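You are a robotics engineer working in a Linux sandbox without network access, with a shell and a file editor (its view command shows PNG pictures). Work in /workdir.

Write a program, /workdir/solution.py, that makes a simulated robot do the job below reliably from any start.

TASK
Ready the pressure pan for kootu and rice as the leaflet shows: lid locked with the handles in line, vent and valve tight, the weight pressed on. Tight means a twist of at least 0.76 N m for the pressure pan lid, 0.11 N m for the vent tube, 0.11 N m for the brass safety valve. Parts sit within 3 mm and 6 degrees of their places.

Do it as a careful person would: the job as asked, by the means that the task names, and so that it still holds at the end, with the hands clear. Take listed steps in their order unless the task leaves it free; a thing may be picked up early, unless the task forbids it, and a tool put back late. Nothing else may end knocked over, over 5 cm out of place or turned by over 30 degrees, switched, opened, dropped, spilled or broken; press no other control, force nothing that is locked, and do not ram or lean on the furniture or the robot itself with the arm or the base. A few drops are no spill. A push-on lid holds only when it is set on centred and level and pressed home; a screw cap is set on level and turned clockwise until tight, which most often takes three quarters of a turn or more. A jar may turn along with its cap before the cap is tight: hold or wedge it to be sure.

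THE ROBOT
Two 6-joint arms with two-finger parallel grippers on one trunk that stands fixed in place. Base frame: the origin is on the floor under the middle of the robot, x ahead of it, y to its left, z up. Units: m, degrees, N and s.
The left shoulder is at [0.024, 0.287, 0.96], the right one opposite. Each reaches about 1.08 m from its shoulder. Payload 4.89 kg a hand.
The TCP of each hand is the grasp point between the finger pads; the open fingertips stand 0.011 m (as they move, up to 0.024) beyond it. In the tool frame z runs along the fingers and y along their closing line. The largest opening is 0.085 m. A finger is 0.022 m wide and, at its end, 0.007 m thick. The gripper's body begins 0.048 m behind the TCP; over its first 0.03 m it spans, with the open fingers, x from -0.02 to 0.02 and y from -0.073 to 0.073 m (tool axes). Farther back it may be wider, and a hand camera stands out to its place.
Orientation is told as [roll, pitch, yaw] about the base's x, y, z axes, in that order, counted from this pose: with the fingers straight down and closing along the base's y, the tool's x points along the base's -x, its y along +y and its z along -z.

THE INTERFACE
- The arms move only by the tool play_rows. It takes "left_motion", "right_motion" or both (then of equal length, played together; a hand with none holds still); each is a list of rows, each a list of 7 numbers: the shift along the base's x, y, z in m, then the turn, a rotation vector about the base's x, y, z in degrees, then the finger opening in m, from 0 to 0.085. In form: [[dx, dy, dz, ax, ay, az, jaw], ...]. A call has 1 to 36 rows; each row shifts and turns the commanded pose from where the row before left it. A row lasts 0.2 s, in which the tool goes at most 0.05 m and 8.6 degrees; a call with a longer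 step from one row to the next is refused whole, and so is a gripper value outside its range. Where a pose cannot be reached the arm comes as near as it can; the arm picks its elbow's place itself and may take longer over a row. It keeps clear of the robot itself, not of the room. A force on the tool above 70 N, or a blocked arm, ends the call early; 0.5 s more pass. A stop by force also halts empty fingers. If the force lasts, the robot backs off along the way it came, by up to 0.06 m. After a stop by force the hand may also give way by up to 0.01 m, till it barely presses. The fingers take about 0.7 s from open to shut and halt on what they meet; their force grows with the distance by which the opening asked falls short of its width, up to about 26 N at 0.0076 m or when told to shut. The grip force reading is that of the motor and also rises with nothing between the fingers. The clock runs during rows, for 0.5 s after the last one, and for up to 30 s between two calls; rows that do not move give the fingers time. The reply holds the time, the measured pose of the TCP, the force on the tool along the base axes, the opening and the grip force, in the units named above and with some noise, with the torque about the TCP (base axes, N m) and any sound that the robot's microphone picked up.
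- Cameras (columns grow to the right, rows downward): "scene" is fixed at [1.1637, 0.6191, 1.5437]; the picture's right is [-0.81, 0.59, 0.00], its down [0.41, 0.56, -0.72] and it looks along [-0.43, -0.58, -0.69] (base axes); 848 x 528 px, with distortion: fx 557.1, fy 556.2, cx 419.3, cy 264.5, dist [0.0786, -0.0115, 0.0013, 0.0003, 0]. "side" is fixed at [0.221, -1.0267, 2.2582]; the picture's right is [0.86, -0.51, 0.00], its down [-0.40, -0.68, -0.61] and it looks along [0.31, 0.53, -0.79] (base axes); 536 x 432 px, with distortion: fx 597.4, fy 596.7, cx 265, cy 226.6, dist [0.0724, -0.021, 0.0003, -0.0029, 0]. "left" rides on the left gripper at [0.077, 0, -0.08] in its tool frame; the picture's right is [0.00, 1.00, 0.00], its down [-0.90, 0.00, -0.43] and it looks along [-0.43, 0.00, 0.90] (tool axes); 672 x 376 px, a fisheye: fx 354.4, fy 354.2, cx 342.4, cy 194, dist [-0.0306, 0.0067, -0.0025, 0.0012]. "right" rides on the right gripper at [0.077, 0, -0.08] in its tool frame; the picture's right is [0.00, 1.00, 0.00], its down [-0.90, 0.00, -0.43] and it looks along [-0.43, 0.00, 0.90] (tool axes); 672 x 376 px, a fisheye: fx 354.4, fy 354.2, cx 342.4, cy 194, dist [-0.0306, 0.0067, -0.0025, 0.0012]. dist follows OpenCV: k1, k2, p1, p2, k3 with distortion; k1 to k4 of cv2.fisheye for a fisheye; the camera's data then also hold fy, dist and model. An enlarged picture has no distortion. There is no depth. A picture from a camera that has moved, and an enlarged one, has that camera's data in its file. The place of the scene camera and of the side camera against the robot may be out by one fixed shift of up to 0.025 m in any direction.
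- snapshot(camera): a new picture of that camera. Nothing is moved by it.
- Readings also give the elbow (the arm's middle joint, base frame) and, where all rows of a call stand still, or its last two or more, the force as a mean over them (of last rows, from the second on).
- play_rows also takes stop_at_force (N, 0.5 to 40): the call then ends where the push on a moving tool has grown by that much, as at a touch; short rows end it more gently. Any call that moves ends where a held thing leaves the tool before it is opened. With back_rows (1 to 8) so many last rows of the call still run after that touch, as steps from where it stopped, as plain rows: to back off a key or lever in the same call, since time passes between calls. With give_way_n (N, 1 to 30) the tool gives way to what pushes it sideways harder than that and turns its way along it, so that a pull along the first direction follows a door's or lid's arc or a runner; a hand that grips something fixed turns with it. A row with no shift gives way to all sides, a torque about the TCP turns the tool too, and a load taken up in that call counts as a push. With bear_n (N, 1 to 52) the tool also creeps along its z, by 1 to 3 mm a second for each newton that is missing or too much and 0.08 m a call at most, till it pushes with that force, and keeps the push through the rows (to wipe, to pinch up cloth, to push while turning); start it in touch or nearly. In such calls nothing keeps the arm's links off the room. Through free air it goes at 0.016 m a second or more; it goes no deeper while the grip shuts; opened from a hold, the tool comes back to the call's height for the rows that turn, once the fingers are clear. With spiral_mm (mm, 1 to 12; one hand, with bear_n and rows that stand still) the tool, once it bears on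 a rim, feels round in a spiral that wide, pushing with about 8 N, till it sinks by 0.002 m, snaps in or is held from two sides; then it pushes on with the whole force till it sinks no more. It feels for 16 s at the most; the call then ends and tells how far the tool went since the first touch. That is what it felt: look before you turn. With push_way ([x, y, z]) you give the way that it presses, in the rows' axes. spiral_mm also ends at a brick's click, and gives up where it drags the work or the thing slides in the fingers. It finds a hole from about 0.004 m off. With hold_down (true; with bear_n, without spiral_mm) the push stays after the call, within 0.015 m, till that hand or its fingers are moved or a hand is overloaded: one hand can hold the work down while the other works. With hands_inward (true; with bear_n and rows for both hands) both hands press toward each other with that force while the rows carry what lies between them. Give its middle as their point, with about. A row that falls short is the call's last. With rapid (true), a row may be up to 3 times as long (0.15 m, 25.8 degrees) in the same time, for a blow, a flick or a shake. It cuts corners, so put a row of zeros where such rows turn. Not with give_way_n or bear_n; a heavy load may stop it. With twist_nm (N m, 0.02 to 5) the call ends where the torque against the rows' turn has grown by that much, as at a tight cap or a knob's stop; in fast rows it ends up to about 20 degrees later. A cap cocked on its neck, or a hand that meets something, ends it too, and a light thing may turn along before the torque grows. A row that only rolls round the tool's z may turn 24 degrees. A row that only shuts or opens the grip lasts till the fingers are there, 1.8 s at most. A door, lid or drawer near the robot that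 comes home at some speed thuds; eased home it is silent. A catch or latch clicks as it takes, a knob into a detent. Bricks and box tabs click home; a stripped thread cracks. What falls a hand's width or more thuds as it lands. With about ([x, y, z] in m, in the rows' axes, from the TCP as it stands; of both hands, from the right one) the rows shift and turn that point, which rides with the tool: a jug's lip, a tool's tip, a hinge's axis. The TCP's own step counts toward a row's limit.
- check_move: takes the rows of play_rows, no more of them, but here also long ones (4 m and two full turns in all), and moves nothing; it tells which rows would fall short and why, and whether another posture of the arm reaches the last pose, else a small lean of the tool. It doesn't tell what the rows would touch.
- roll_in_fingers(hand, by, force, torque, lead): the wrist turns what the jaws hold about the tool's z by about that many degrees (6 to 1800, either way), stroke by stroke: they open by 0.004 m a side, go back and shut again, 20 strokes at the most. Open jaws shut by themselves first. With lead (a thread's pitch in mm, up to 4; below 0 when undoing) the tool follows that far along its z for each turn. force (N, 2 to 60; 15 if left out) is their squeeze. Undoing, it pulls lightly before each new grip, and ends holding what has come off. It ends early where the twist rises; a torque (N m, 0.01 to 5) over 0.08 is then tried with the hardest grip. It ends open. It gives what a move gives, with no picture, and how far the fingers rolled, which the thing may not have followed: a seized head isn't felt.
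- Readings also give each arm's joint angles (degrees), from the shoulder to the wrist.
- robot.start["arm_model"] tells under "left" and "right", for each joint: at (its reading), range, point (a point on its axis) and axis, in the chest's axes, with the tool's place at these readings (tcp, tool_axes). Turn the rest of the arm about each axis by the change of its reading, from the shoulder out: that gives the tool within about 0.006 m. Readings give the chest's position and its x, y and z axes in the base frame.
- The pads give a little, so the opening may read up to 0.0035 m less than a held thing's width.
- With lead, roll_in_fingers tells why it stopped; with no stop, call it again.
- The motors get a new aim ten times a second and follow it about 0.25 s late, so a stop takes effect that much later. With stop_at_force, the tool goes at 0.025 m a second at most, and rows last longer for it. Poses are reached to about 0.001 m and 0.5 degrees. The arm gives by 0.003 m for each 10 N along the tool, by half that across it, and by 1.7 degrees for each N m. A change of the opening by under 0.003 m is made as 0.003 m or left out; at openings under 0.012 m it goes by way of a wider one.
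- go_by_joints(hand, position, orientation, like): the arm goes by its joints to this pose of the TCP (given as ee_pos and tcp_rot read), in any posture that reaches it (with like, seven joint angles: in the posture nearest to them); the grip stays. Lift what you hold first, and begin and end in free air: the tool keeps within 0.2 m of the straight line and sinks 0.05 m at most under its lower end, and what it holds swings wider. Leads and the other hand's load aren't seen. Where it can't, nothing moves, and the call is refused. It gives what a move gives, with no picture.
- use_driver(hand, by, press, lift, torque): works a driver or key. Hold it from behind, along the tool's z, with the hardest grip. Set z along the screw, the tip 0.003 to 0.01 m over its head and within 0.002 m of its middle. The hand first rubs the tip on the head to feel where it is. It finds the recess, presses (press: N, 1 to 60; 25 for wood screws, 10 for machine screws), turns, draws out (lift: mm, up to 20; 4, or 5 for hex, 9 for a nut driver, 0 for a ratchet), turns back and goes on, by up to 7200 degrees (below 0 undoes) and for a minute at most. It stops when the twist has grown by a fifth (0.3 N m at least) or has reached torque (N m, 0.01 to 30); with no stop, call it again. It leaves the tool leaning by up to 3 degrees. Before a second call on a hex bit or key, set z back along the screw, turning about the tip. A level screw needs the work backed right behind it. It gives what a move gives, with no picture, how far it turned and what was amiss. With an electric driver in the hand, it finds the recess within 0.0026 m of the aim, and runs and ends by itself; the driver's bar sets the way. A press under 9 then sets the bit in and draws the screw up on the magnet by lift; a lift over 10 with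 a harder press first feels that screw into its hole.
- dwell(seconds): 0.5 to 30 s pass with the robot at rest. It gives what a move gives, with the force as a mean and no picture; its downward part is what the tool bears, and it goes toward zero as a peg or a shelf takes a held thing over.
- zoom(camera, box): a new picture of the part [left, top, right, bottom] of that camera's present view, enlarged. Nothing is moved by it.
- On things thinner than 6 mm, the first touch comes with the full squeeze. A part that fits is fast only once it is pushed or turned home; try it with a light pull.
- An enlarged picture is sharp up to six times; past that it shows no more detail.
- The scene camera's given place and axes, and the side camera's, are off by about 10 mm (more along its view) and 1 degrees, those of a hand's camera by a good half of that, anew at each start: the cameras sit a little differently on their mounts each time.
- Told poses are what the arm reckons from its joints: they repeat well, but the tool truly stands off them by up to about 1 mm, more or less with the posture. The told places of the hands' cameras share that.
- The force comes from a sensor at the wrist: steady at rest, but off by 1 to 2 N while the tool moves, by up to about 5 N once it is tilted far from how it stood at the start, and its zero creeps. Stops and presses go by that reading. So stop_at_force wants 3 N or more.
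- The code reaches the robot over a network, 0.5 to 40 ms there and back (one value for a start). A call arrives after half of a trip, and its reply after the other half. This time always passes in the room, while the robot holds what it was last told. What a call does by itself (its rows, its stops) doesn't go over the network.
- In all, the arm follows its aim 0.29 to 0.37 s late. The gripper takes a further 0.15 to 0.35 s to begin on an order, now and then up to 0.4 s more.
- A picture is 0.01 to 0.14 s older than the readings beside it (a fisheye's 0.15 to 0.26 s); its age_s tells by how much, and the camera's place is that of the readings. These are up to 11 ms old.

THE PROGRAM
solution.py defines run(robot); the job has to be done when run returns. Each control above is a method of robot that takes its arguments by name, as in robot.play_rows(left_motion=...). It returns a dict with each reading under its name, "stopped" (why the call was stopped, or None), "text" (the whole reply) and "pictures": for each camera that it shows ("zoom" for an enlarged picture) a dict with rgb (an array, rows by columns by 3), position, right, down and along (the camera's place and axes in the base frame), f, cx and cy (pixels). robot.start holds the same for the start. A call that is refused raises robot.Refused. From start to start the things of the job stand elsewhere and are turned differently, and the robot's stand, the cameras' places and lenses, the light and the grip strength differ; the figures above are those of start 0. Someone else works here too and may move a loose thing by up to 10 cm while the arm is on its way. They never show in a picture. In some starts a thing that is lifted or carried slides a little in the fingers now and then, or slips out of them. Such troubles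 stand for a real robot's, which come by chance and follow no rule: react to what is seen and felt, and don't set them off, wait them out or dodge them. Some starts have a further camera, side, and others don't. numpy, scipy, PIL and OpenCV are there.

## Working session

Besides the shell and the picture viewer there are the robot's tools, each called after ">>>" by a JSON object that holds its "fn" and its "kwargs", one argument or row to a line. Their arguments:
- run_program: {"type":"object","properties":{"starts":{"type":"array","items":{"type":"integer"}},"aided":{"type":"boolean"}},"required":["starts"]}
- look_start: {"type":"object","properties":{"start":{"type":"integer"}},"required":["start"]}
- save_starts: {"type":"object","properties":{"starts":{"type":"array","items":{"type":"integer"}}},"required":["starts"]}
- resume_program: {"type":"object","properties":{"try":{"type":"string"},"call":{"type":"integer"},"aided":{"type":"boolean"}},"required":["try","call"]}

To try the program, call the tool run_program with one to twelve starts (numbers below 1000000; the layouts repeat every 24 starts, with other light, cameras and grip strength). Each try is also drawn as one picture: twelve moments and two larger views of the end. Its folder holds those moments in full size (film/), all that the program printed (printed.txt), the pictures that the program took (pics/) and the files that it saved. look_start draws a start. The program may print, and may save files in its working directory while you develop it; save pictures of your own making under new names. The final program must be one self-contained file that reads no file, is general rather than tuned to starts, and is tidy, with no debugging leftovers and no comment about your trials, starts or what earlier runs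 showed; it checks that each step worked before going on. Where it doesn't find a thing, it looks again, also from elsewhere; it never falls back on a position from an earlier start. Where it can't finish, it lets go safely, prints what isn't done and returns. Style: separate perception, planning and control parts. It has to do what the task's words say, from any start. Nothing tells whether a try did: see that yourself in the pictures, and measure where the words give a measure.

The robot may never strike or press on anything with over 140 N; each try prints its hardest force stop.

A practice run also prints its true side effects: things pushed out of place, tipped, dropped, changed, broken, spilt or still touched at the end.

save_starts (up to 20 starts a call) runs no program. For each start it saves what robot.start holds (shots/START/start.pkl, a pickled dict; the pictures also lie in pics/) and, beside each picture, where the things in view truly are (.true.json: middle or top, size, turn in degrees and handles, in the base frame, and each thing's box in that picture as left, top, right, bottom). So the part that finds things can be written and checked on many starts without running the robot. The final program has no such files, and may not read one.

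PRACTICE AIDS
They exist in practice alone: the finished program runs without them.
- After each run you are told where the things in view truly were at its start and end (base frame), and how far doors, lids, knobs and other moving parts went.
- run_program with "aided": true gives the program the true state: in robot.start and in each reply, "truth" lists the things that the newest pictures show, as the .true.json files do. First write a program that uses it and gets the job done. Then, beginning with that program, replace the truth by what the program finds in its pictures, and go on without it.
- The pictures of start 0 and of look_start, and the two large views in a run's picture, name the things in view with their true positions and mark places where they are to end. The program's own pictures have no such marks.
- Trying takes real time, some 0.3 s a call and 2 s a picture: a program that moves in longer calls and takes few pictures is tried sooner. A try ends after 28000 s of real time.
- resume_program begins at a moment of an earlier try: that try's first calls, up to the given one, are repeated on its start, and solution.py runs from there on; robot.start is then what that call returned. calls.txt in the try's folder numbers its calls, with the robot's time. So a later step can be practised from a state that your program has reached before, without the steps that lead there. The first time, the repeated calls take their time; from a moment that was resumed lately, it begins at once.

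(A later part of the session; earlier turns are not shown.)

```bash
cd /workdir && cat src/6_task.py
```

```text
# ======================================================================================
# The job
# ======================================================================================

LOOSE_THINGS = {"right": (TRIVET, RICE, CABBAGE, COVER),
                "left": (LID, RED_WASHER, VENT, BLACK_WASHER, VALVE, WEIGHT)}
LOOKOUTS = {"right": [(x, y, 1.08) for x, y in ((0.68, -0.24), (0.80, -0.42), (0.78, -0.05), (0.66, -0.46),
                                                (0.82, -0.24), (0.62, 0.0), (0.56, -0.3), (0.68, 0.12))],
            "left": [(x, y, 1.02) for x, y in ((0.66, 0.32), (0.66, 0.50), (0.66, 0.14), (0.80, 0.42),
                                               (0.80, 0.24), (0.55, 0.32), (0.70, -0.04))]}
PARKED = {"right": hand_pose((0.48, -0.40, 1.08)), "left": hand_pose((0.48, 0.42, 1.08))}
# distance (as a share of the usual one), yaw, slant, ahead, aside
CALIBRATION_VIEWS = ((1, 0, 0, 17, 0), (1, 85, 0, 12, 0), (1.5, 30, 0, 17, 20), (1, 0, 28, 17, 0),
                     (1.5, -30, 0, 32, -10), (1, -85, 0, 12, 0))
LID_TWIST = 1.3                   # N m, against the 0.76 asked for
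LID_START = 30.0                  # the angle between the handles at which the lid is set on
LID_RESTART = 46.0                # turned back out of the lugs, it runs free a while before they take again
NUT_TWISTS = (0.18, 0.18, 0.15, 0.13)       # N m, against the 0.11 asked for; a weak grip slips first
THREAD_LEAD = 1.25                # mm
STACK = {TRIVET: 0.005, RICE: 0.012, CABBAGE: 0.051, COVER: 0.090}      # feet above the pan's foot
BORNE_BY = {RICE: TRIVET, CABBAGE: RICE, COVER: CABBAGE}
NESTING = (CABBAGE, COVER)
RICE_PLAY = 0.0022                # how far the rice pan slides on the trivet before it takes it along
TOLERANCE, ANGLE_TOLERANCE = 0.003, 6.0
WORK_YAW = 55.0                   # the left hand's yaw over the lid


class Job:
    def __init__(self, robot):
        self.robot = robot
        self.left, self.right = Hand(robot, "left"), Hand(robot, "right")
        self.known = {}           # where each thing was last seen
        self.taken = {}           # where each thing was last picked up
        self.misses = Counter()   # how often the fingers have failed to grip each thing
        self.regrips = Counter()  # how often each thing has slid so far that it was gripped anew
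        self.placed = set()       # what has been let go of at its seat
        self.stack = {}           # the poses of the things in the pan, in the pan's frame
        self.home = None          # where the pan stood before it was drawn near

    def steps(self):
        return [("the right hand's camera checked", self.right, lambda: self.get_ready(self.right, TRIVET)),
                ("the pan drawn within reach", self.right, self.draw_pan),
                ("the trivet in the pan", self.right, lambda: self.put_in_pan(TRIVET)),
                ("the rice pan on the trivet", self.right, lambda: self.put_in_pan(RICE)),
                ("the cabbage pan on the rice pan", self.right, lambda: self.put_in_pan(CABBAGE)),
                ("the cover on the cabbage pan", self.right, lambda: self.put_in_pan(COVER)),
                ("the left hand's camera checked", self.left, lambda: self.get_ready(self.left, RED_WASHER)),
                ("the pan held by its handle", self.right, self.steady_pan),
                ("the lid set on", self.left, self.put_lid),
                ("the lid locked", self.left, self.lock_lid),
                ("the red washer on its stud", self.left, lambda: self.put_washer(RED_WASHER, VENT_STUD)),
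                ("the vent tube tight", self.left, lambda: self.screw_on(VENT, VENT_STUD)),
                ("the black washer on its stud", self.left, lambda: self.put_washer(BLACK_WASHER, VALVE_STUD)),
                ("the safety valve tight", self.left, lambda: self.screw_on(VALVE, VALVE_STUD)),
                ("the weight pressed on", self.left, self.put_weight),
                ("the pan back in its place", self.right, self.return_pan)]

    # ---- moving and looking ----------------------------------------------------------

    def obstacles(self, but=None):
        return np.vstack([np.zeros((0, 4))] + [columns(shape, pose) for shape, pose in self.known.items()
                                                if shape is not but])

    def move(self, hand, goal, jaw=None, but=None):
        """Take a hand to a pose, over whatever lies between; by a nearer way if the arm falls short."""
        def waypoints(spare):
            return route(hand.side, hand.pose, hand.wound, goal, hand.hull(), self.obstacles(but), spare)

        hand.jaw = hand.jaw if jaw is None else jaw
        try:
            hand.go(*waypoints(0.006))
        except OutOfReach:
            hand.go(*waypoints(0.03))

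    def move_near(self, hand, goal):
        """Take a hand to a pose for looking, or as near to it as is clear and within reach."""
        hand.jaw = hand.jaw if hand.holds else 0.085
        for _ in range(2):
            goal = within_reach(hand.side, clear_above(goal, hand.hull(), self.obstacles()), 0.012)
        self.move(hand, goal)

    def view_of(self, hand, shape, pose, yaw=0.0, margin=0.012):
        """An enlarged view of a thing from nearly straight above."""
        middle = pose @ shape.pivot
        distance, ahead = (0.165, 5) if shape.small else (0.10 + 1.7 * shape.radius, 21)
        self.move_near(hand, viewing_pose(middle, distance, yaw, ahead=ahead))
        return hand.look(middle, shape.radius + margin)

    def may_lie_at(self, hand, shape, pose):
        """Whether a place on the table is worth a look: near the hand's reach and not taken by the pan."""
        under_pan = self.taken and apart(pose, self.known[PAN]) < PAN.radius
        return shape is PAN or (spare_reach(hand.side, pose.p) > -0.07 and not under_pan)

    def survey(self, hand, lookout, wanted):
        """Note where the loose things of a hand's side lie; gives the candidates for one of them."""
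        self.move_near(hand, hand_pose(lookout))
        view, found = hand.look(), []
        for shape in dict.fromkeys((*LOOSE_THINGS[hand.side], PAN, wanted)):
            if shape is wanted or not (shape in self.known or shape is hand.holds):
                fits = [fit for fit in candidates(view, shape, shape.rest_z)
                        if self.may_lie_at(hand, shape, fit.pose)]
                if fits and fits[0].merit > (0.35 if shape in self.known else 0.27):
                    self.known[shape] = fits[0].pose.at_height(shape.rest_z)
                if shape is wanted:
                    found = [fit for fit in fits[:2] if fit.merit > 0.12]
        return found

    def guesses(self, hand, shape):
        """Where a thing may lie: its last place, then what the lookouts show, clear sightings first."""
        lookouts, faint = list(LOOKOUTS[hand.side]), []
        if shape in self.known:
            x, y, _ = self.known[shape].p
            lookouts.insert(0, (x - 0.06, y, 1.02))
            if self.may_lie_at(hand, shape, self.known[shape]):
                yield self.known[shape]
        for lookout in lookouts:
            fits = self.survey(hand, lookout, shape)
            faint += [fit for fit in fits if fit.merit < 0.27]
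            yield from (fit.pose for fit in fits if fit.merit >= 0.27)
        yield from (fit.pose for fit in sorted(faint, key=lambda fit: -fit.merit)[:8])

    def look_closely(self, hand, shape, guess):
        guess, yaw = levelled(shape, guess).at_height(shape.rest_z), 0.0
        if shape in GRIPS:
            guess = self.handiest(hand, shape, guess)
            yaw = np.clip(upright(guess @ GRIPS[shape].tool).yaw, -YAW_LIMIT, YAW_LIMIT)
        view = self.view_of(hand, shape, guess, yaw, 0.02)
        if hand.calibrated:
            return view, resting_pose(view, shape, guess)
        return view, locate(view, shape, guess, 0.018, 6, ASKEW, span(0.028, 0.007))

    def find(self, hand, shape):
        """A close view of a thing and its pose in it; the thing is searched for where need be."""
        for guess in self.guesses(hand, shape):
            view, fit = self.look_closely(hand, shape, guess)
            if hand.calibrated and fit.good and apart(fit.pose, guess) > 0.016:     # at the view's edge
                view, fit = self.look_closely(hand, shape, fit.pose)
            if fit.sure:
                self.known[shape] = fit.pose
                return view, fit.pose
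        raise Trouble(f"the {shape.name} was not found")

    def get_ready(self, hand, shape):
        """Learn how a hand's camera sits on its mount, from views of one thing."""
        other = self.left if hand is self.right else self.right
        self.move(other, PARKED[other.side])
        hand.correction, sightings, misfit = Pose([0, 0, 0]), [], 0.0
        _, pose = self.find(hand, shape)
        for share, *angles in CALIBRATION_VIEWS:
            middle = pose.at_height(shape.rest_z) @ shape.pivot
            self.move_near(hand, viewing_pose(middle, share * (0.15 + shape.radius), *angles))
            view = hand.look(middle, shape.radius + 0.025)
            fit = locate(view, shape, pose, 0.028, 0, ASKEW, span(0.007, 0.007))
            if fit.sure:
                sightings.append((view, fit))
                hand.correction, pose, misfit = calibrate(sightings, shape)
        if len(sightings) < len(CALIBRATION_VIEWS) - 1:
            raise Trouble(f"the {shape.name} was not seen well enough")
        if misfit > 0.0006:
            raise Trouble(f"the views of the {shape.name} do not agree")
        hand.calibrated, self.known[shape] = True, pose

    # ---- picking and carrying --------------------------------------------------------

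    def handiest(self, hand, shape, pose):
        """The pose by which to grip a thing; after a failed grip, the hand comes from another side."""
        yaw = (0, 90, 45, -45, -90)[self.misses[shape] % 5]
        return best_turn(hand.side, shape, pose, self.obstacles(shape), yaw)

    def pick(self, hand, shape):
        grip = GRIPS[shape]
        above, pose = self.find(hand, shape)
        pose, leans = self.handiest(hand, shape, pose), pose.tilt > 1.5
        tool = pose @ grip.tool
        hover = max(grip.hover, 0.008 - headroom(tool @ hand_hull(grip.opening), self.obstacles(shape), 0))
        self.move(hand, tool.raised(hover), grip.opening, but=shape)
        near = self.look_at_grip(hand, shape, pose)
        freedom = LOOSE if leans else UPRIGHT
        pose = refine([above, near], shape, pose, freedom, 0.0012 / near.pixel_size(pose.p)).pose
        if not locate(near, shape, pose, 0.0015, 0, freedom).good:
            raise Trouble(f"the {shape.name} is no longer where it was seen")
        self.taken[shape] = pose if leans else levelled(shape, pose)
        self.misses[shape] += 1
        self.grasp(hand, shape, self.taken[shape])
        self.misses[shape] -= 1
        hand.rise(0.025)

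    def grasp(self, hand, shape, pose):
        """Come down on a thing from right above it, and grip it."""
        grip = GRIPS[shape]
        tool = pose @ grip.tool
        if hand.lower_to(tool):
            if hand.pose.p[2] > tool.p[2] + 0.003:
                raise Trouble(f"the fingers met something on the way to the {shape.name}")
            hand.rise(0.002)
        hand.shut(shape, pose, grip.width)
        hand.load.p[1] = grip.tool.inverse().p[1]       # the closing fingers centre it
        del self.known[shape]
        self.placed.discard(shape)

    @staticmethod
    def look_at_grip(hand, shape, pose):
        if shape.small:
            return hand.look(pose @ shape.pivot, 0.012 + max(shape.radius, 0.45 * shape.height))
        return hand.look()

    def see_load(self, hand, view):
        """Measure how the held thing sits in the fingers, and leave it out of later fits in that view."""
        shape, expected = hand.holds, hand.pose @ hand.load
        fit = held_pose(view, shape, expected, hand.pose @ GRIPS[shape].pinch, GRIPS[shape].sag)
        if not fit.good:
            raise Trouble(f"the {shape.name} is not seen well in the fingers")
        hand.load = hand.pose.inverse() @ fit.pose
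        slid = max(norm(fit.pose.p - expected.p) / (0.004 if shape.small else 0.009),
                   (hand.width - hand.held_width) / 0.0011)
        if slid > 1 + self.regrips[shape] / 2:
            self.regrips[shape] += 1
            raise Trouble(f"the {shape.name} has slid in the fingers")
        view.block(shape, fit.pose)

    def set_down(self, hand, seat, slack=0.003, force=4.0):
        """Lower the held thing onto its seat, and make sure that it got there."""
        tool = seat @ hand.load.inverse()
        hand.go(tool.at_height(hand.pose.p[2]))
        if not hand.lower_to(tool.raised(0.009), force + 1):
            hand.lower_to(tool.raised(-0.006), force, 0.0015)
        if hand.pose.p[2] > tool.p[2] + slack:
            raise Trouble(f"the {hand.holds.name} caught on its way down")

    def leave(self, hand, seat):
        shape = hand.holds
        hand.open(GRIPS[shape].release)
        self.known[shape] = seat
        self.placed.add(shape)

    def put_back(self, hand):
        """Set the held thing down where it was picked up, or as near to there as the arm reaches."""
        shape, place = hand.holds, self.taken[hand.holds]
        over = place.raised(0.025) @ hand.load.inverse()
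        self.move(hand, within_reach(hand.side, over))
        place = place.shifted(within_reach(hand.side, over).p - over.p)
        self.set_down(hand, place, 0.02)
        hand.open(GRIPS[shape].opening)
        self.known[shape] = place
        hand.rise(GRIPS[shape].hover)

    # ---- the pan ---------------------------------------------------------------------

    def find_pan(self, hand):
        view, pose = self.find(hand, PAN)
        self.known[PAN] = on_table(PAN, refine([view], PAN, pose, UPRIGHT).pose, view.camera.p)
        return view, self.known[PAN]

    def see_pan(self, view):
        """The pan's pose as a view shows it; it must still stand where it was found."""
        fit = locate(view, PAN, self.known[PAN], 0.006, 2, UPRIGHT)
        if not fit.good or apart(fit.pose, self.known[PAN]) > 0.004:
            raise Trouble("the pan is no longer where it was seen")
        return levelled(PAN, fit.pose)

    def hold_pan(self):
        hand = self.right
        _, pan = self.find_pan(hand)
        self.move(hand, (pan @ PAN_HANDLE_TOOL).raised(0.06), 0.06)
        view = hand.look()
        if view.brightness(pan @ HANDLE_END) > 0.6 * view.brightness(pan @ BESIDE_HANDLE_END):
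            raise Trouble("the pan is no longer where it was seen")
        if hand.lower_to(pan @ PAN_HANDLE_TOOL, 6):
            raise Trouble("the fingers met something on the way to the pan's handle")
        hand.shut(PAN, pan, PAN_HANDLE_WIDTH)

    def slide_pan(self, goal):
        """Slide the held pan over the table, and let go of it."""
        hand = self.right
< truncated lines 275-368 >
...E)
        if shape is RICE:
            misses.append(0.9 * norm(self.stack[TRIVET].p[:2]) / TOLERANCE)
        return max(misses)

    def put_in_pan(self, shape):
        there = False
        if shape in self.taken:
            elsewhere = shape in self.known and apart(self.known[shape], self.known[PAN]) > 0.14
            self.draw_pan()
            there = not elsewhere and self.is_in_pan(shape)
        if not there:
            self.carry_into_pan(shape)
            there = self.is_in_pan(shape)
        for allowed in (0.7, 0.75, 0.8, 0.85, 1.0):
            if not there:
                raise Trouble(f"the {shape.name} is not seen in the pan")
            if self.miss_in_pan(shape) < allowed:
                return
            self.correct_in_pan(shape)
            there = self.is_in_pan(shape)
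        raise Trouble(f"the {shape.name} does not sit in its place")

    def carry_into_pan(self, shape):
        """An inner pan goes in far side first: the hand is too wide to follow it straight down."""
        hand, seat = self.right, self.seat_in_pan(shape)
        self.pick(hand, shape)
        self.move(hand, seat.at_height(TABLE_Z + PAN.height + 0.018) @ hand.load.inverse())
        view = hand.look()
        self.see_load(hand, view)
        self.see_pan(view)
        if shape is RICE:
            tool = dipped(seat, 13.0, 0.023) @ hand.load.inverse()
            hand.go(tool.raised(PAN.height))
            if hand.lower_to(tool.raised(0.009), 5):
                raise Trouble("the rice pan caught on its way down")
            hand.lower_to(tool, 3, 0.0015)
        elif shape is CABBAGE:
            sag = Pose(UP, FINGERS_DOWN @ hand.load.R).tilt
            self.set_down(hand, dipped(seat, max(2.0, sag), 0.008), 0.007, 5.5)
        elif shape is TRIVET:           # let go of, it settles a little away from the gripped strip
            self.set_down(hand, seat @ Pose([-0.0009, 0, 0]), 0.007)
        else:
            self.set_down(hand, seat, 0.007)
        self.leave_in_pan(seat)

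    def leave_in_pan(self, seat):
        """Let go and back out. The snug cover is first pressed home, then centred with what it is on."""
        hand = self.right
        if hand.holds is COVER:
            hand.lower_to(hand.pose.p[2] - 0.018, 14, 0.001)
            hand.feel((self.known[PAN].p - seat.p) * [1, 1, 0], 9, 0.001)
        self.leave(hand, seat)
        out = hand.pose.at_height(TABLE_Z + 0.15)
        hand.go(hand.pose @ Pose(-UP * 0.02), out, stride=0.015)
        hand.go(within_reach(hand.side, hand_pose(out.p + UP * 0.01, upright(out).yaw)))

    def correct_in_pan(self, shape):
        """Shift a thing to its seat; one that rides on a rim is taken out and put in afresh."""
        hand, lying, seat = self.right, self.known[shape], self.seat_in_pan(shape)
        if shape is RICE:
            return self.nudge_rice()
        self.grasp_in_pan(shape)
        if shape is TRIVET:
            tool = seat @ hand.load.inverse()
            hand.go(hand.pose.raised(0.0035), tool.at_height(hand.pose.p[2] + 0.0035))
            hand.lower_to(tool, 3, 0.0015)
            self.leave_in_pan(seat)
        elif shape is COVER and lying.tilt < 3 and self.stands_proud(shape) < 0.0015:
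            self.leave_in_pan(lying)
        else:
            hand.go(hand.pose.raised(PAN.height + 0.004 - STACK[shape]), stride=0.006)
            self.put_back(hand)
            self.put_in_pan(BORNE_BY[shape])
            self.carry_into_pan(shape)

    def grasp_in_pan(self, shape):
        hand, grip, pose = self.right, GRIPS[shape], self.known[shape]
        if not shape.period:
            pose = pose @ level_pose([0, 0, 0], self.seat_in_pan(shape).yaw - pose.yaw)
        pose = as_gripped(grip, pose)
        pose = pose.shifted(room_in_pan(self.known[PAN], pose @ grip.tool))
        if shape is CABBAGE:
            pose = leaning_in(pose)
        self.move(hand, (pose @ grip.tool).at_height(TABLE_Z + 0.16), grip.release)
        self.grasp(hand, shape, pose)

    def nudge_rice(self):
        """Push the rice pan to its seat with the shut fingers, from inside its wall.

        If the trivet is off the middle, the rice pan is first pushed beyond its play, to drag it there.
        """
        hand, rice, goal = self.right, self.known[RICE], self.seat_in_pan(RICE).p
        trivet = self.stack[TRIVET].p * [1, 1, 0]
        if norm(trivet) > 0.0021:
            goal = self.known[PAN] @ (-unit(trivet) * RICE_PLAY)
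        miss = (goal - levelled(RICE, rice).p) * [1, 1, 0]
        tool, way = nudging_pose(rice, unit(miss))
        over_pan = hand_pose(rice.at_height(TABLE_Z + 0.16).p, upright(tool).yaw)
        self.move(hand, over_pan, 0.0)
        hand.go(tool.raised(0.025), stride=0.015)
        if not hand.lower_to(tool):
            hand.feel(unit(miss) * way + miss, 9, 0.001)
            hand.go(tool, stride=0.005)
        hand.go(tool.raised(0.025), over_pan, stride=0.015)

    # ---- the lid ---------------------------------------------------------------------

    def put_lid(self):
        hand = self.left
        if LID not in self.placed:
            _, pan = self.find_pan(hand)
            self.pick(hand, LID)
            seat = pan @ level_pose(UP * LID_FOOT, LID_START)
            self.move(hand, seat.raised(0.022) @ hand.load.inverse())
            self.see_load(hand, hand.look())
            self.set_down(hand, seat)
            self.placed.add(LID)
            self.known[LID] = seat
            hand.swivel(seat.p, -10, bear_n=10)
            self.leave(hand, hand.pose @ hand.load)
            hand.rise(0.03)
        self.see_lid()

    def see_lid(self, yaw=0.0):
        hand, guess = self.left, self.known[LID]
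        view = self.view_of(hand, LID, guess, yaw)
        pose = turned_by_edges(view, LID, locate(view, LID, guess, 0.006, 4, UPRIGHT).pose, 30)
        fit = locate(view, LID, pose, 0.003, 1.5, UPRIGHT)
        if not fit.good or fit.pose.p[2] > TABLE_Z + LID_FOOT + 0.005:
            raise Trouble("the lid is not seen down on the pan")
        self.known[LID] = levelled(LID, fit.pose).at_height(TABLE_Z + LID_FOOT)
        return self.known[LID]

    def between_handles(self, lid):
        return wrap(lid.yaw - self.known[PAN].yaw)

    def lock_lid(self):
        """Turn the lid home; if it comes tight off the line, undo it and begin from farther back."""
        self.see_lid()
        start = None
        for allowed in (3.5, 4.5, ANGLE_TOLERANCE):
            twist = self.turn_lid(start)
            between = self.between_handles(self.see_lid(WORK_YAW))
            if abs(between) < allowed:
                return print(f"The lid is locked with {twist:.2f} N m, {between:.1f} degrees off the line.")
            start = LID_RESTART if start is None else np.clip(start - between, LID_START, 2 * LID_START)
        raise Trouble("the handles are not in line")

    def turn_lid(self, start):
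        """Turn the lid by its handle, first back to an angle if one is given; gives the twist reached."""
        hand, grip, lid = self.left, LID_HANDLE_GRIP, self.known[LID]
        tool = lid @ grip.tool
        self.move(hand, tool.raised(grip.hover), grip.opening)
        if hand.lower_to(tool):
            raise Trouble("the fingers met something on the way to the lid's handle")
        hand.rest(3)
        free_force, twists = hand.force, [0.0]
        hand.shut(LID, lid, grip.width)
        if start is not None:
            hand.swivel(lid.p, start - self.between_handles(lid))
        while np.mean(twists[-2:]) < LID_TWIST:
            between = self.between_handles(hand.pose @ hand.load)
            step = 0.6 if abs(between) < 4 or twists[-1] > 0.65 else 1.8
            if twists[-1] >= LID_TWIST:
                hand.rest(3)
            elif between < -21 or len(twists) > 120 or hand.swivel(lid.p, -step):
                raise Trouble("the lid does not come tight")
            twists.append(hand.twist_about(lid.p, free_force))
            self.known[LID] = hand.pose @ hand.load
        hand.open(grip.release)
        hand.rise(grip.hover)
        return np.mean(twists[-2:])

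    # ---- the fittings on the lid -----------------------------------------------------

    def measure(self, shape, guess):
        """The pose of a fitting on the lid, from two views with the empty left hand."""
        hand = self.left
        above = self.view_of(hand, shape, guess, WORK_YAW)
        first = locate(above, shape, guess, 0.005, 30, UPRIGHT).pose.at_height(guess.p[2])
        middle = first @ shape.pivot
        self.move_near(hand, viewing_pose(middle, 0.165, WORK_YAW, ahead=33))
        aslant = self.look_at_grip(hand, shape, first)
        fit = max((refine([above, aslant], shape, first.raised(z), UPRIGHT, 0.001 / aslant.pixel_size(middle))
                   for z in (0.0, 0.003, 0.006)), key=lambda fit: fit.edges)
        if not fit.good:
            self.placed.discard(shape)
            raise Trouble(f"the {shape.name} is not seen on the lid")
        self.known[shape] = level_pose(fit.pose.p, WORK_YAW)
        return self.known[shape]

    def slip_over(self, shape, top, depth):
        """Lower a small part over the top of a stud or tube, by that depth at most."""
        hand = self.left
        self.pick(hand, shape)
        for spiral in (2, 3, 4):
            self.move(hand, top.raised(0.018) @ hand.load.inverse())
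            self.see_load(hand, self.look_at_grip(hand, shape, hand.pose @ hand.load))
            tool = top @ hand.load.inverse()
            hand.go(tool.raised(0.003), stride=0.01)
            hand.settle(tool)
            hand.lower_to(tool.p[2] - depth, 3, max(0.001, depth / 15))
            enough = 0.0035
            if tool.p[2] - hand.pose.p[2] < enough:
                if "sank" in str(hand.rest(5, bear_n=5, spiral_mm=spiral)):
                    enough = 0.002
            if tool.p[2] - hand.pose.p[2] >= enough:
                return self.leave(hand, hand.pose @ hand.load)
            hand.rise(0.012)
        raise Trouble(f"the {shape.name} does not go on")

    def put_washer(self, washer, stud):
        hand = self.left
        if washer not in self.placed:
            seat = self.measure(stud, self.known[LID] @ Pose(SEATS[stud]))
            self.slip_over(washer, seat.raised(stud.height), 0.005)
            hand.rise(0.03)
        seat = self.known[stud]
        fit = locate(self.view_of(hand, washer, seat, WORK_YAW), washer, seat, 0.004, 0, LOOSE)
        if not fit.good or apart(fit.pose, seat) > 0.002:
            self.placed.discard(washer)
            raise Trouble(f"the {washer.name} does not lie around its stud")

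    def screw_on(self, nut, stud):
        hand, grip, seat = self.left, GRIPS[nut], self.known[stud]
        if nut in self.placed:
            self.move(hand, (self.known[nut] @ grip.tool).raised(grip.hover), grip.release, but=nut)
            if hand.lower_to(self.known[nut] @ grip.tool):
                raise Trouble(f"the fingers met something on the way to the {nut.name}")
            hand.call("roll_in_fingers", hand=hand.side, by=-240, force=30, lead=-THREAD_LEAD)
        else:
            self.slip_over(nut, seat.raised(stud.height), 0.008)
            hand.settle(seat)
        for twist in NUT_TWISTS:
            reply = hand.call("roll_in_fingers", hand=hand.side, by=1800, force=30, torque=twist,
                              lead=THREAD_LEAD)
            if reply["stopped"]:
                break
        hand.rise(nut.height + 0.01)
        gap = self.measure(nut, seat.raised(0.002)).p[2] - seat.p[2] - 0.002
        if "torque" not in str(reply["stopped"]) or gap > TOLERANCE:
            raise Trouble(f"the {nut.name} does not come tight")
        print(f"The {nut.name} is down on its washer and holds {twist} N m.")

    def put_weight(self):
        hand, vent = self.left, self.known[VENT]
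        seat = vent.raised(WEIGHT_FOOT)
        if WEIGHT not in self.placed:
            hand.heard = ""
            self.slip_over(WEIGHT, vent.raised(VENT.height), 0.028)
        tool = hand_pose(seat.p + UP * (WEIGHT.height + fingertip(0)), WORK_YAW)
        self.move(hand, tool.raised(0.02))
        hand.open(0.0)
        hand.touch_down(0.023)
        for push in (10, 20, 30, 40, 51):
            if "snap" not in hand.heard:
                hand.rest(7, bear_n=push)
        home = "snap" in hand.heard or hand.pose.p[2] < tool.p[2] + 0.0007
        hand.rise(0.03)
        if not home:
            raise Trouble("the weight does not snap on")

    # ---- when a step fails -----------------------------------------------------------

    def recover(self, hand):
        """Empty a hand and get it clear after a mishap, so that the step can be tried afresh."""
        if hand.holds in GRIPS and hand.holds not in self.placed:
            try:
                hand.rise(0.03)
                return self.put_back(hand)
            except Trouble as trouble:
                print(f"Trouble: {trouble}.")
                if hand.holds:
                    hand.lower_to(TABLE_Z)
        if hand.jaw == 0:
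            hand.open(min(0.085, max(hand.width + 0.009, 0.0125)))
        with suppress(Trouble):
            hand.rise(0.04)

    def note_slip(self, shape, pose):
        """A lost thing is looked for first right below where it left the fingers."""
        self.known[shape] = levelled(shape, pose).at_height(shape.rest_z)
        if shape is LID and apart(pose, self.known[PAN]) < 0.03:
            self.known[LID] = self.known[LID].at_height(TABLE_Z + LID_FOOT)
            self.placed.add(LID)

    def attempt(self, hand, step, tries=6):
        """Try a step till it works; a slip, which tells nothing about the step, counts for less."""
        while True:
            try:
                return step()
            except Trouble as trouble:
                print(f"Trouble: {trouble}.")
                if isinstance(trouble, Slip):
                    self.note_slip(trouble.shape, trouble.pose)
                self.recover(hand)
                tries -= 0.5 if isinstance(trouble, Slip) else 1
                if tries <= 0:
                    raise

    def stand_down(self):
        """Let go of everything safely and take the hands away."""
        actions = [lambda hand=hand: self.recover(hand) for hand in (self.left, self.right)
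                   if hand.holds in GRIPS]
        for action in (*actions, self.return_pan):
            try:
                action()
            except (Trouble, self.robot.Refused) as trouble:
                print(f"Trouble: {trouble}.")


def run(robot):
    job = Job(robot)
    steps = job.steps()
    for done, (_, hand, step) in enumerate(steps):
        try:
            job.attempt(hand, step)
        except (Trouble, robot.Refused) as trouble:
            job.stand_down()
            print(f"Stopped, since {trouble}. Not done: {'; '.join(s[0] for s in steps[done:])}.")
            return
    print("The pressure pan is ready.")
```

```bash
cd /workdir && sed -n 272,372p src/6_task.py
```

```text
    def slide_pan(self, goal):
        """Slide the held pan over the table, and let go of it."""
        hand = self.right
        hand.go(hand.pose.shifted((goal.p - (hand.pose @ hand.load).p) * [1, 1, 0]), stride=0.012)
        self.known[PAN] = (hand.pose @ hand.load).at_height(TABLE_Z)
        hand.open(0.06)
        hand.go(hand.pose.raised(0.09))

    def overlook_pan(self):
        """A view of the table before the pan; it also tells at which of the six lugs the handle is."""
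        hand = self.right
        _, pan = self.find_pan(hand)
        self.move_near(hand, viewing_pose(pan.p - [0.17, 0, 0], 0.42, ahead=22))
        view = hand.look()
        turned = turned_by_marks(view, PAN, pan)
        if abs(wrap(turned.yaw - pan.yaw)) > 10:
            self.known[PAN] = turned
            self.find_pan(hand)
        return view

    def draw_pan(self):
        view = self.overlook_pan()
        hand, pan = self.right, self.known[PAN]
        if reach_lacking(pan) < 0.004:
            return
        places = grid(pan.p[0] + np.arange(-0.42, 0.1, 0.004), pan.p[1] + span(0.26, 0.004), [TRAY_Z])
        goal = work_place(pan, places, *table_map(view, places))
        if apart(goal, pan) > 0.004:
            self.hold_pan()
            self.home = self.home or self.known[PAN]
            self.slide_pan(goal)
            _, pan = self.find_pan(hand)
        if reach_lacking(pan) > 0.008:
            raise Trouble("the pan does not stand within reach of both hands")

    def steady_pan(self):
        self.draw_pan()
        self.hold_pan()

    def return_pan(self):
        hand = self.right
        self.move(self.left, PARKED["left"], 0.085)
        if hand.holds is PAN:
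            self.slide_pan(self.home or self.known[PAN])
        self.move(hand, PARKED["right"], 0.085)

    # ---- what goes into the pan ------------------------------------------------------

    def support_of(self, shape):
        """The pose, in the pan's frame, of what a thing in the pan rests on."""
        return self.stack[BORNE_BY[shape]] if shape in BORNE_BY else Pose([0, 0, 0])

    def seat_in_pan(self, shape):
        """A thing's pose at its seat, with its gripped side turned to the right hand.

        What doesn't nest goes halfway between the middle of what bears it and that of the pan.
        """
        offset = self.support_of(shape).p * [1, 1, 0] * (1.0 if shape in NESTING else 0.5)
        return self.known[PAN] @ level_pose(offset + UP * STACK[shape], 180)

    def is_in_pan(self, shape):
        """Look for a thing in the pan, and note how it sits there."""
        hand = self.right
        aslant, pan = self.find_pan(hand)
        mouth = pan @ PAN.pivot
        for distance, yaw in ((0.25, -110), (0.28, -65)):
            self.move_near(hand, viewing_pose(mouth, distance, yaw, -18, 18))
            above = hand.look(mouth, PAN.radius + 0.008)
            fit = locate(above, shape, self.seat_in_pan(shape), 0.012, 8, UPRIGHT, (0.0, 0.004))
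            if fit.sure and fit.edges > 0.6:        # the other round things in there match in part
                pose, around = fit.pose, self.see_pan(above)
                if shape in NESTING:
                    pose = leaning_pose([aslant, above], shape, pose)
                    around = levelled(PAN, refine([aslant, above], PAN, around, UPRIGHT).pose)
                self.stack[shape] = around.inverse() @ levelled(shape, pose)
                self.known[shape] = pan @ around.inverse() @ pose
                if shape is RICE:                   # which may have dragged the trivet along
                    tops = locate(above, TRIVET_TOPS, self.seat_in_pan(TRIVET), 0.006, 6, UPRIGHT)
                    if tops.edges > 0.5:
                        self.stack[TRIVET] = around.inverse() @ levelled(TRIVET_TOPS, tops.pose)
                return True
        return False

    def stands_proud(self, shape):
        return self.stack[shape].p[2] - STACK[shape]

    def miss_in_pan(self, shape):
        """How far a thing sits from its seat, as a share of what is allowed."""
        pose, proud = self.stack[shape], self.stands_proud(shape)
        rides = proud > (0.00045 if shape in NESTING else 0.0013)
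        misses = [proud / TOLERANCE, 1.2 * self.known[shape].tilt / ANGLE_TOLERANCE, 0.9 * rides]
        if shape not in NESTING:
            misses.append(apart(pose, self.support_of(shape)) / TOLERANCE)
        if shape is not CABBAGE:        # which is centred along with its cover
            misses.append(norm(pose.p[:2]) / TOLERANCE)
        if shape is TRIVET:
            misses.append(abs(wrap(pose.yaw, 180)) / ANGLE_TOLERANCE)
        if shape is RICE:
            misses.append(0.9 * norm(self.stack[TRIVET].p[:2]) / TOLERANCE)
        return max(misses)
```

```bash
cd /workdir && cat src/1_geometry.py src/2_shapes.py
```

```text
"""Ready the pressure pan as its leaflet shows.

The trivet, the rice pan, the cabbage pan and the cover go in; the lid is set on and turned home;
then come the red washer, the vent tube, the black washer, the safety valve and the weight.

Parts of this file: geometry, the shapes of the things, perception, planning, control, the job.
Units: m, degrees, N, s.
"""
from collections import Counter
from contextlib import suppress
from functools import cached_property

import cv2
import numpy as np
from scipy.optimize import least_squares
from scipy.spatial.transform import Rotation


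class Trouble(Exception):
    """A step did not come out as it should."""


class OutOfReach(Trouble):
    """An arm fell short of where it was sent."""

    def __init__(self, side):
        super().__init__(f"the {side} hand cannot reach there")


class Slip(Trouble):
    """A held thing has left the fingers at that pose."""

    def __init__(self, shape, pose):
        super().__init__(f"the {shape.name} slipped out of the fingers")
        self.shape, self.pose = shape, pose


# ======================================================================================
# Geometry
# ======================================================================================

UP = np.array([0.0, 0.0, 1.0])
FINGERS_DOWN = np.diag([-1.0, 1.0, -1.0])


def vec(*values):
    return np.array(values, float)


def norm(v):
    return np.linalg.norm(v, axis=-1)


def unit(v):
    return v / (np.linalg.norm(v, axis=-1, keepdims=True) + 1e-12)


def turn(rotation_vector):
    return Rotation.from_rotvec(rotation_vector, degrees=True).as_matrix()


def turn_vector(matrix):
    return Rotation.from_matrix(matrix).as_rotvec(degrees=True)


def turn_z(angle):
    return turn([0, 0, angle])


def wrap(angle, period=360.0):
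    return (angle + period / 2) % period - period / 2


def swing(direction):
    """The rotation vector of the least turn that takes UP to a direction."""
    axis = np.cross(UP, direction)
    return unit(axis) * np.degrees(np.arctan2(norm(axis), direction[2]))


class Pose:
    """A place p and axes R (as columns)."""

    def __init__(self, p, R=None):
        self.p = np.array(p, float)
        self.R = np.eye(3) if R is None else R

    def __matmul__(self, other):
        if isinstance(other, Pose):
            return Pose(self.p + self.R @ other.p, self.R @ other.R)
        return self.p + np.asarray(other, float) @ self.R.T

    def inverse(self):
        return Pose(-self.R.T @ self.p, self.R.T)

    def shifted(self, shift):
        return Pose(self.p + shift, self.R)

    def raised(self, height):
        return self.shifted(UP * height)

    def at_height(self, z):
        return self.raised(z - self.p[2])

    def turned(self, matrix, about):
        return Pose(about + matrix @ (self.p - about), matrix @ self.R)

    @property
    def yaw(self):
        level = turn(-swing(self.R[:, 2])) @ self.R
        return np.degrees(np.arctan2(level[1, 0], level[0, 0]))

    @property
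    def tilt(self):
        return norm(swing(self.R[:, 2]))


def level_pose(p, yaw=0.0):
    return Pose(p, turn_z(yaw))


def hand_pose(p, yaw=0.0, slant=0.0):
    """A tool pose with the fingers down, then slanted forward and turned about the vertical."""
    return Pose(p, turn_z(yaw) @ turn([0, -slant, 0]) @ FINGERS_DOWN)


def apart(a, b):
    """The level distance between two poses."""
    return norm((a.p - b.p)[:2])


def fingertip(opening):
    """How far the fingertips stand beyond the TCP; they swing on links of 57.5 mm."""
    return np.sqrt(0.0575 ** 2 - (opening / 2 - 0.0057) ** 2) - 0.0334


def grid(*axes):
    return np.stack(np.meshgrid(*axes, indexing="ij"), -1).reshape(-1, len(axes))


def span(half, step):
    count = int(round(half / step))
    return np.arange(-count, count + 1) * step


# ======================================================================================
# The shapes of the things: each in its own frame, z up from its foot, x along its handle
# ======================================================================================

TABLE_Z = 0.740
TRAY_Z = 0.744


class Ring:
    """A level circular edge.

    side: keep only the half near (1) or far from (-1) the eye; gap: the angle left out at a handle.
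    """

    def __init__(self, radius, z, x=0.0, y=0.0, side=0, count=None, gap=0.0):
        self.radius, self.middle, self.side = radius, vec(x, y, z), side
        self.round = x == 0 and y == 0 and side <= 0
        count = count or int(np.clip(radius * 4000, 16, 120))
        angles = np.radians(gap / 2 + (np.arange(count) + 0.5) * (360 - gap) / count)
        self.outward = np.c_[np.cos(angles), np.sin(angles), np.zeros(count)]

    def samples(self, eye):
        outward = self.outward[self.side * (self.outward @ (eye - self.middle) - self.radius) >= 0]
        return self.middle + self.radius * outward, np.cross(UP, outward)


class Flanks:
    """The two outlines of an upright cylinder."""

    round = False

    def __init__(self, radius, low, high, x=0.0):
        self.radius, self.x = radius, x
        self.heights = np.linspace(low, high, max(4, int((high - low) / 0.0025)))

    def samples(self, eye):
        bearing = np.arctan2(eye[1], eye[0] - self.x)
        spread = np.arccos(min(1.0, self.radius / np.hypot(eye[0] - self.x, eye[1])))
        points = np.array([[self.x + self.radius * np.cos(a), self.radius * np.sin(a), z]
                           for a in (bearing - spread, bearing + spread) for z in self.heights])
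        return points, np.tile(UP, (len(points), 1))


class Line:
    """Straight edges through a row of corners."""

    round = False

    def __init__(self, corners, spacing=0.004):
        corners = np.array(corners, float)
        points, tangents = [], []
        for a, b in zip(corners[:-1], corners[1:]):
            count = max(2, int(norm(b - a) / spacing))
            points += [a + (b - a) * (k + 1) / (count + 1) for k in range(count)]
            tangents += [unit(b - a)] * count
        self.fixed = np.array(points), np.array(tangents)

    def samples(self, eye):
        return self.fixed


class Moved:
    """An edge that is given in another frame."""

    round = False

    def __init__(self, edge, frame):
        self.edge, self.frame = edge, frame

    def samples(self, eye):
        points, tangents = self.edge.samples(self.frame.inverse() @ eye)
        return self.frame @ points, tangents @ self.frame.R.T


def polar(radius, angle, z):
    return turn_z(angle) @ vec(radius, 0, z)


def circlet(radius, z, count=8):
    return np.array([polar(radius, 360 * k / count, z) for k in range(count)])


def mirrored(corners):
    return [Line(corners), Line(np.array(corners) * [1, -1, 1])]


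class Shape:
    """What a thing looks like.

    edges: its sharp edges; colours: (colour, points) that hold however it is turned about z;
    marks: the same for points that turn with it; period: the turn after which it looks alike;
    columns: upright cylinders (x, radius, top) that hold it.
    """

    def __init__(self, name, radius, height, edges, colours=(), marks=(), period=0,
                 rest_z=TRAY_Z, pivot_z=None, columns=None):
        self.name, self.radius, self.height, self.edges = name, radius, height, edges
        self.colours = [(colour, np.array(points, float)) for colour, points in colours]
        self.marks = [(colour, np.array(points, float)) for colour, points in marks]
        self.period, self.rest_z, self.small = period, rest_z, radius < 0.03
        self.columns = columns or [(0, radius, height)]
        self.pivot = vec(0, 0, height / 2 if pivot_z is None else pivot_z)

    def samples(self, eye, round_only=False):
        found = [edge.samples(eye) for edge in self.edges if edge.round or not round_only]
        return np.concatenate([f[0] for f in found]), np.concatenate([f[1] for f in found])


def pan_shape():
    z, edges = 0.112, [Ring(0.0841, 0.112)]
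    for lug in range(0, 360, 60):
        edges += [Line([polar(0.0968, lug + a, z) for a in np.linspace(-15.4, 8.6, 7)]),
                  Line([polar(0.0898, lug + a, z) for a in np.linspace(12, 41, 7)]),
                  Line([polar(0.0968, lug + 8.6, z), polar(0.0898, lug + 11.4, z)], 0.0012),
                  Line([polar(0.0968, lug - 15.4, z), polar(0.0898, lug - 18.4, z)], 0.0012)]
    handle = [(x, y, 0.106) for x in np.linspace(0.115, 0.215, 6) for y in (-0.009, 0.009)]
    return Shape("pressure pan", 0.097, z, edges, [("plain", circlet(0.087, z, 12))],
                 [("black", handle)], period=360, rest_z=TABLE_Z, pivot_z=z,
                 columns=[(0, 0.097, z)] + [(x, 0.02, 0.108) for x in np.linspace(0.11, 0.215, 6)])


def trivet_shape():
    z, edges = 0.007, [Ring(0.0788, 0.0068), Ring(0.0635, 0.0068, count=40)]
    for radius, count in ((0.016, 6), (0.033, 12), (0.050, 18)):
        edges += [Ring(0.0036, z, x, y, count=8) for x, y, _ in circlet(radius, z, count)]
    grips = [(x, y, 0.095) for x in (-0.072, 0.072) for y in (-0.006, 0, 0.006)]
    return Shape("trivet", 0.079, 0.100, edges, [("plain", circlet(0.073, z, 12))],
                 [("black", grips)], period=180, pivot_z=z)


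def trivet_tops_shape():
    """The tops of the trivet's two lifting strips, which still show when something stands on it."""
    corners = vec((0.069, -0.011), (0.0747, -0.011), (0.0747, 0.011), (0.069, 0.011))
    edges = [Line([(side * x, y, 0.0965) for x, y in corners], 0.0012) for side in (1, -1)]
    return Shape("trivet", 0.079, 0.100, edges, marks=TRIVET.marks, period=180, pivot_z=0.100)


def inner_pan_shape(name, colour):
    food = np.vstack([circlet(0.028, 0.031, 5), circlet(0.046, 0.031, 11)])
    return Shape(name, 0.066, 0.044, [Ring(0.0662, 0.0436), Ring(0.0643, 0.0442)],
                 [(colour, food), ("not spot", circlet(0.004, 0.025, 5))], pivot_z=0.044)


def stud_edges(boss, stud, top, x=0.0, z=0.0):
    return [Ring(boss, z, x), Flanks(stud, z + 0.003, z + top - 0.002, x),
            Ring(stud - 0.0009, z + top, x)]


VENT_SEAT = vec(0, 0, 0.0378)
VALVE_SEAT = vec(-0.050, 0, 0.036)


def lid_shape():
    edges = [Ring(0.0996, 0.0123, gap=32)]
    edges += stud_edges(0.0118, 0.004, 0.0118, VENT_SEAT[0], VENT_SEAT[2])
    edges += stud_edges(0.0134, 0.005, 0.0116, VALVE_SEAT[0], VALVE_SEAT[2])
    edges += mirrored([(0.082, 0.0246, 0.030), (0.099, 0.0241, 0.0298), (0.118, 0.0199, 0.029),
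                       (0.136, 0.0172, 0.0283), (0.162, 0.0145, 0.026)])
    handle = [(x, y, 0.028) for x in np.linspace(0.09, 0.21, 6) for y in (-0.009, 0.009)]
    return Shape("lid", 0.101, 0.050, edges, [("plain", circlet(0.088, 0.015, 12))],
                 [("black", handle)], period=360,
                 columns=[(0, 0.101, 0.020), (0, 0.078, 0.038), (0, 0.006, 0.05), (-0.05, 0.006, 0.05)]
                 + [(x, 0.022, 0.032) for x in np.linspace(0.1, 0.215, 6)])


def washer_edges(outer, inner):
    return [Ring(outer, 0.0005, side=1), Ring(outer, 0.0015, side=-1),
            Ring(inner, 0.0015, side=1, count=24), Ring(inner, 0.0005, side=-1, count=24)]


def washer_shape(name, colour, outer, inner):
    return Shape(name, outer, 0.002, washer_edges(outer, inner),
                 [(colour, circlet((outer + inner) / 2, 0.002)),
                  ("not " + colour, np.vstack([circlet(outer + 0.004, 0.002), circlet(0, 0.002)]))],
                 rest_z=0.753)


def vent_shape():
    edges = [Ring(0.003, 0.042, count=24), Ring(0.0013, 0.042), Flanks(0.0046, 0.015, 0.038),
             Line([polar(0.0099, a, 0.013) for a in range(0, 361, 60)], 0.0012)]
    top = np.vstack([circlet(0.0068, 0.013), circlet(0.002, 0.042, 3)])
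    return Shape("vent tube", 0.0098, 0.042, edges,
                 [("steel", top), ("not steel", circlet(0.017, 0.013))], period=60)


def lying_shape(part, colour, middle, height, edges, marks=(), dip=0.0):
    """A fitting on its side with its foot toward x.

    middle: how far from the foot the origin lies; height: that of the fitting's axis there.
    """
    frame = Pose(UP * height, turn([0, -90 - dip, 0])) @ Pose(-UP * middle)
    colours = [(colour, circlet(0.003, 2 * height)), ("not " + colour, circlet(0.021, height))]
    return Shape(part.name, 0.028, 2 * height, [Moved(edge, frame) for edge in edges], colours, marks, 360)


PAN = pan_shape()
TRIVET = trivet_shape()
TRIVET_TOPS = trivet_tops_shape()
RICE = inner_pan_shape("rice pan", "grey")
CABBAGE = inner_pan_shape("cabbage pan", "green")
COVER = Shape("cover", 0.067, 0.023, [Ring(0.0669, 0.006, side=-1), Ring(0.0087, 0.021, side=-1)],
              [("black", circlet(0.004, 0.023, 5)), ("plain", circlet(0.058, 0.007, 12))], pivot_z=0.007)
LID = lid_shape()
RED_WASHER = washer_shape("red washer", "red", 0.01096, 0.0043)
BLACK_WASHER = washer_shape("black washer", "black", 0.01296, 0.0053)
VENT = vent_shape()
VALVE = Shape("safety valve", 0.0125, 0.016,
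              [Ring(0.00292, 0.0158, count=40), Ring(0.0123, 0.0132), Ring(0.0122, 0.004, side=1)],
              [("brass", circlet(0.0075, 0.015)), ("not brass", circlet(0.019, 0.012))])
WEIGHT = Shape("weight", 0.0115, 0.046,
               [Ring(0.0108, 0.0444), Ring(0.0109, 0.0271, side=1), Ring(0.0109, 0.025, side=1),
                Flanks(0.011, 0.032, 0.044), Flanks(0.0113, 0.002, 0.024)],
               [("black", np.vstack([circlet(0.007, 0.046), circlet(0, 0.046)])),
                ("not black", circlet(0.019, 0.040))])
LYING_VENT = lying_shape(VENT, "steel", 0.0065, 0.0105,
                         [Flanks(0.0046, 0.015, 0.038), Ring(0.003, 0.042, side=1),
                          Ring(0.009, 0, side=1, count=24), Ring(0.009, 0.013, side=1, count=24)],
                         [("steel", grid([-0.012, -0.02, -0.028], [0], [0.011]))], dip=10)
LYING_VALVE = lying_shape(VALVE, "brass", 0.0085, 0.0125,
                          [Flanks(0.0123, 0.005, 0.012), Flanks(0.0072, 0.0005, 0.003), Ring(0.0072, 0, side=1),
                           Ring(0.012, 0.004, side=1), Ring(0.0123, 0.0132, side=1)])
UPTURNED_VALVE = Shape(VALVE.name, 0.0125, 0.016, [Ring(0.012, 0.012), Ring(0.0072, 0.016), Ring(0.005, 0.016)],
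                       VALVE.colours)
LYING_WEIGHT = lying_shape(WEIGHT, "black", 0.038, 0.0115,
                           [*WEIGHT.edges[1:], Ring(0.0108, 0.0452, side=1), Ring(0.0111, 0.0004, side=1)],
                           [("steel", grid([0.018, 0.026, 0.034], [0], [0.023]))])
TOPPLED = {VENT: [LYING_VENT], VALVE: [UPTURNED_VALVE, LYING_VALVE], WEIGHT: [LYING_WEIGHT]}
VENT_STUD = Shape("vent stud", 0.012, 0.012, stud_edges(0.0118, 0.004, 0.0118))
VALVE_STUD = Shape("valve stud", 0.0135, 0.012, stud_edges(0.0134, 0.005, 0.0116))
HANDLE_END = grid([0.232], span(0.008, 0.004), [0.096, 0.100, 0.104])
BESIDE_HANDLE_END = grid([0.232], [-0.027, -0.023, 0.023, 0.027], [0.096, 0.100, 0.104])
SEATS = {VENT_STUD: VENT_SEAT, VALVE_STUD: VALVE_SEAT}
```

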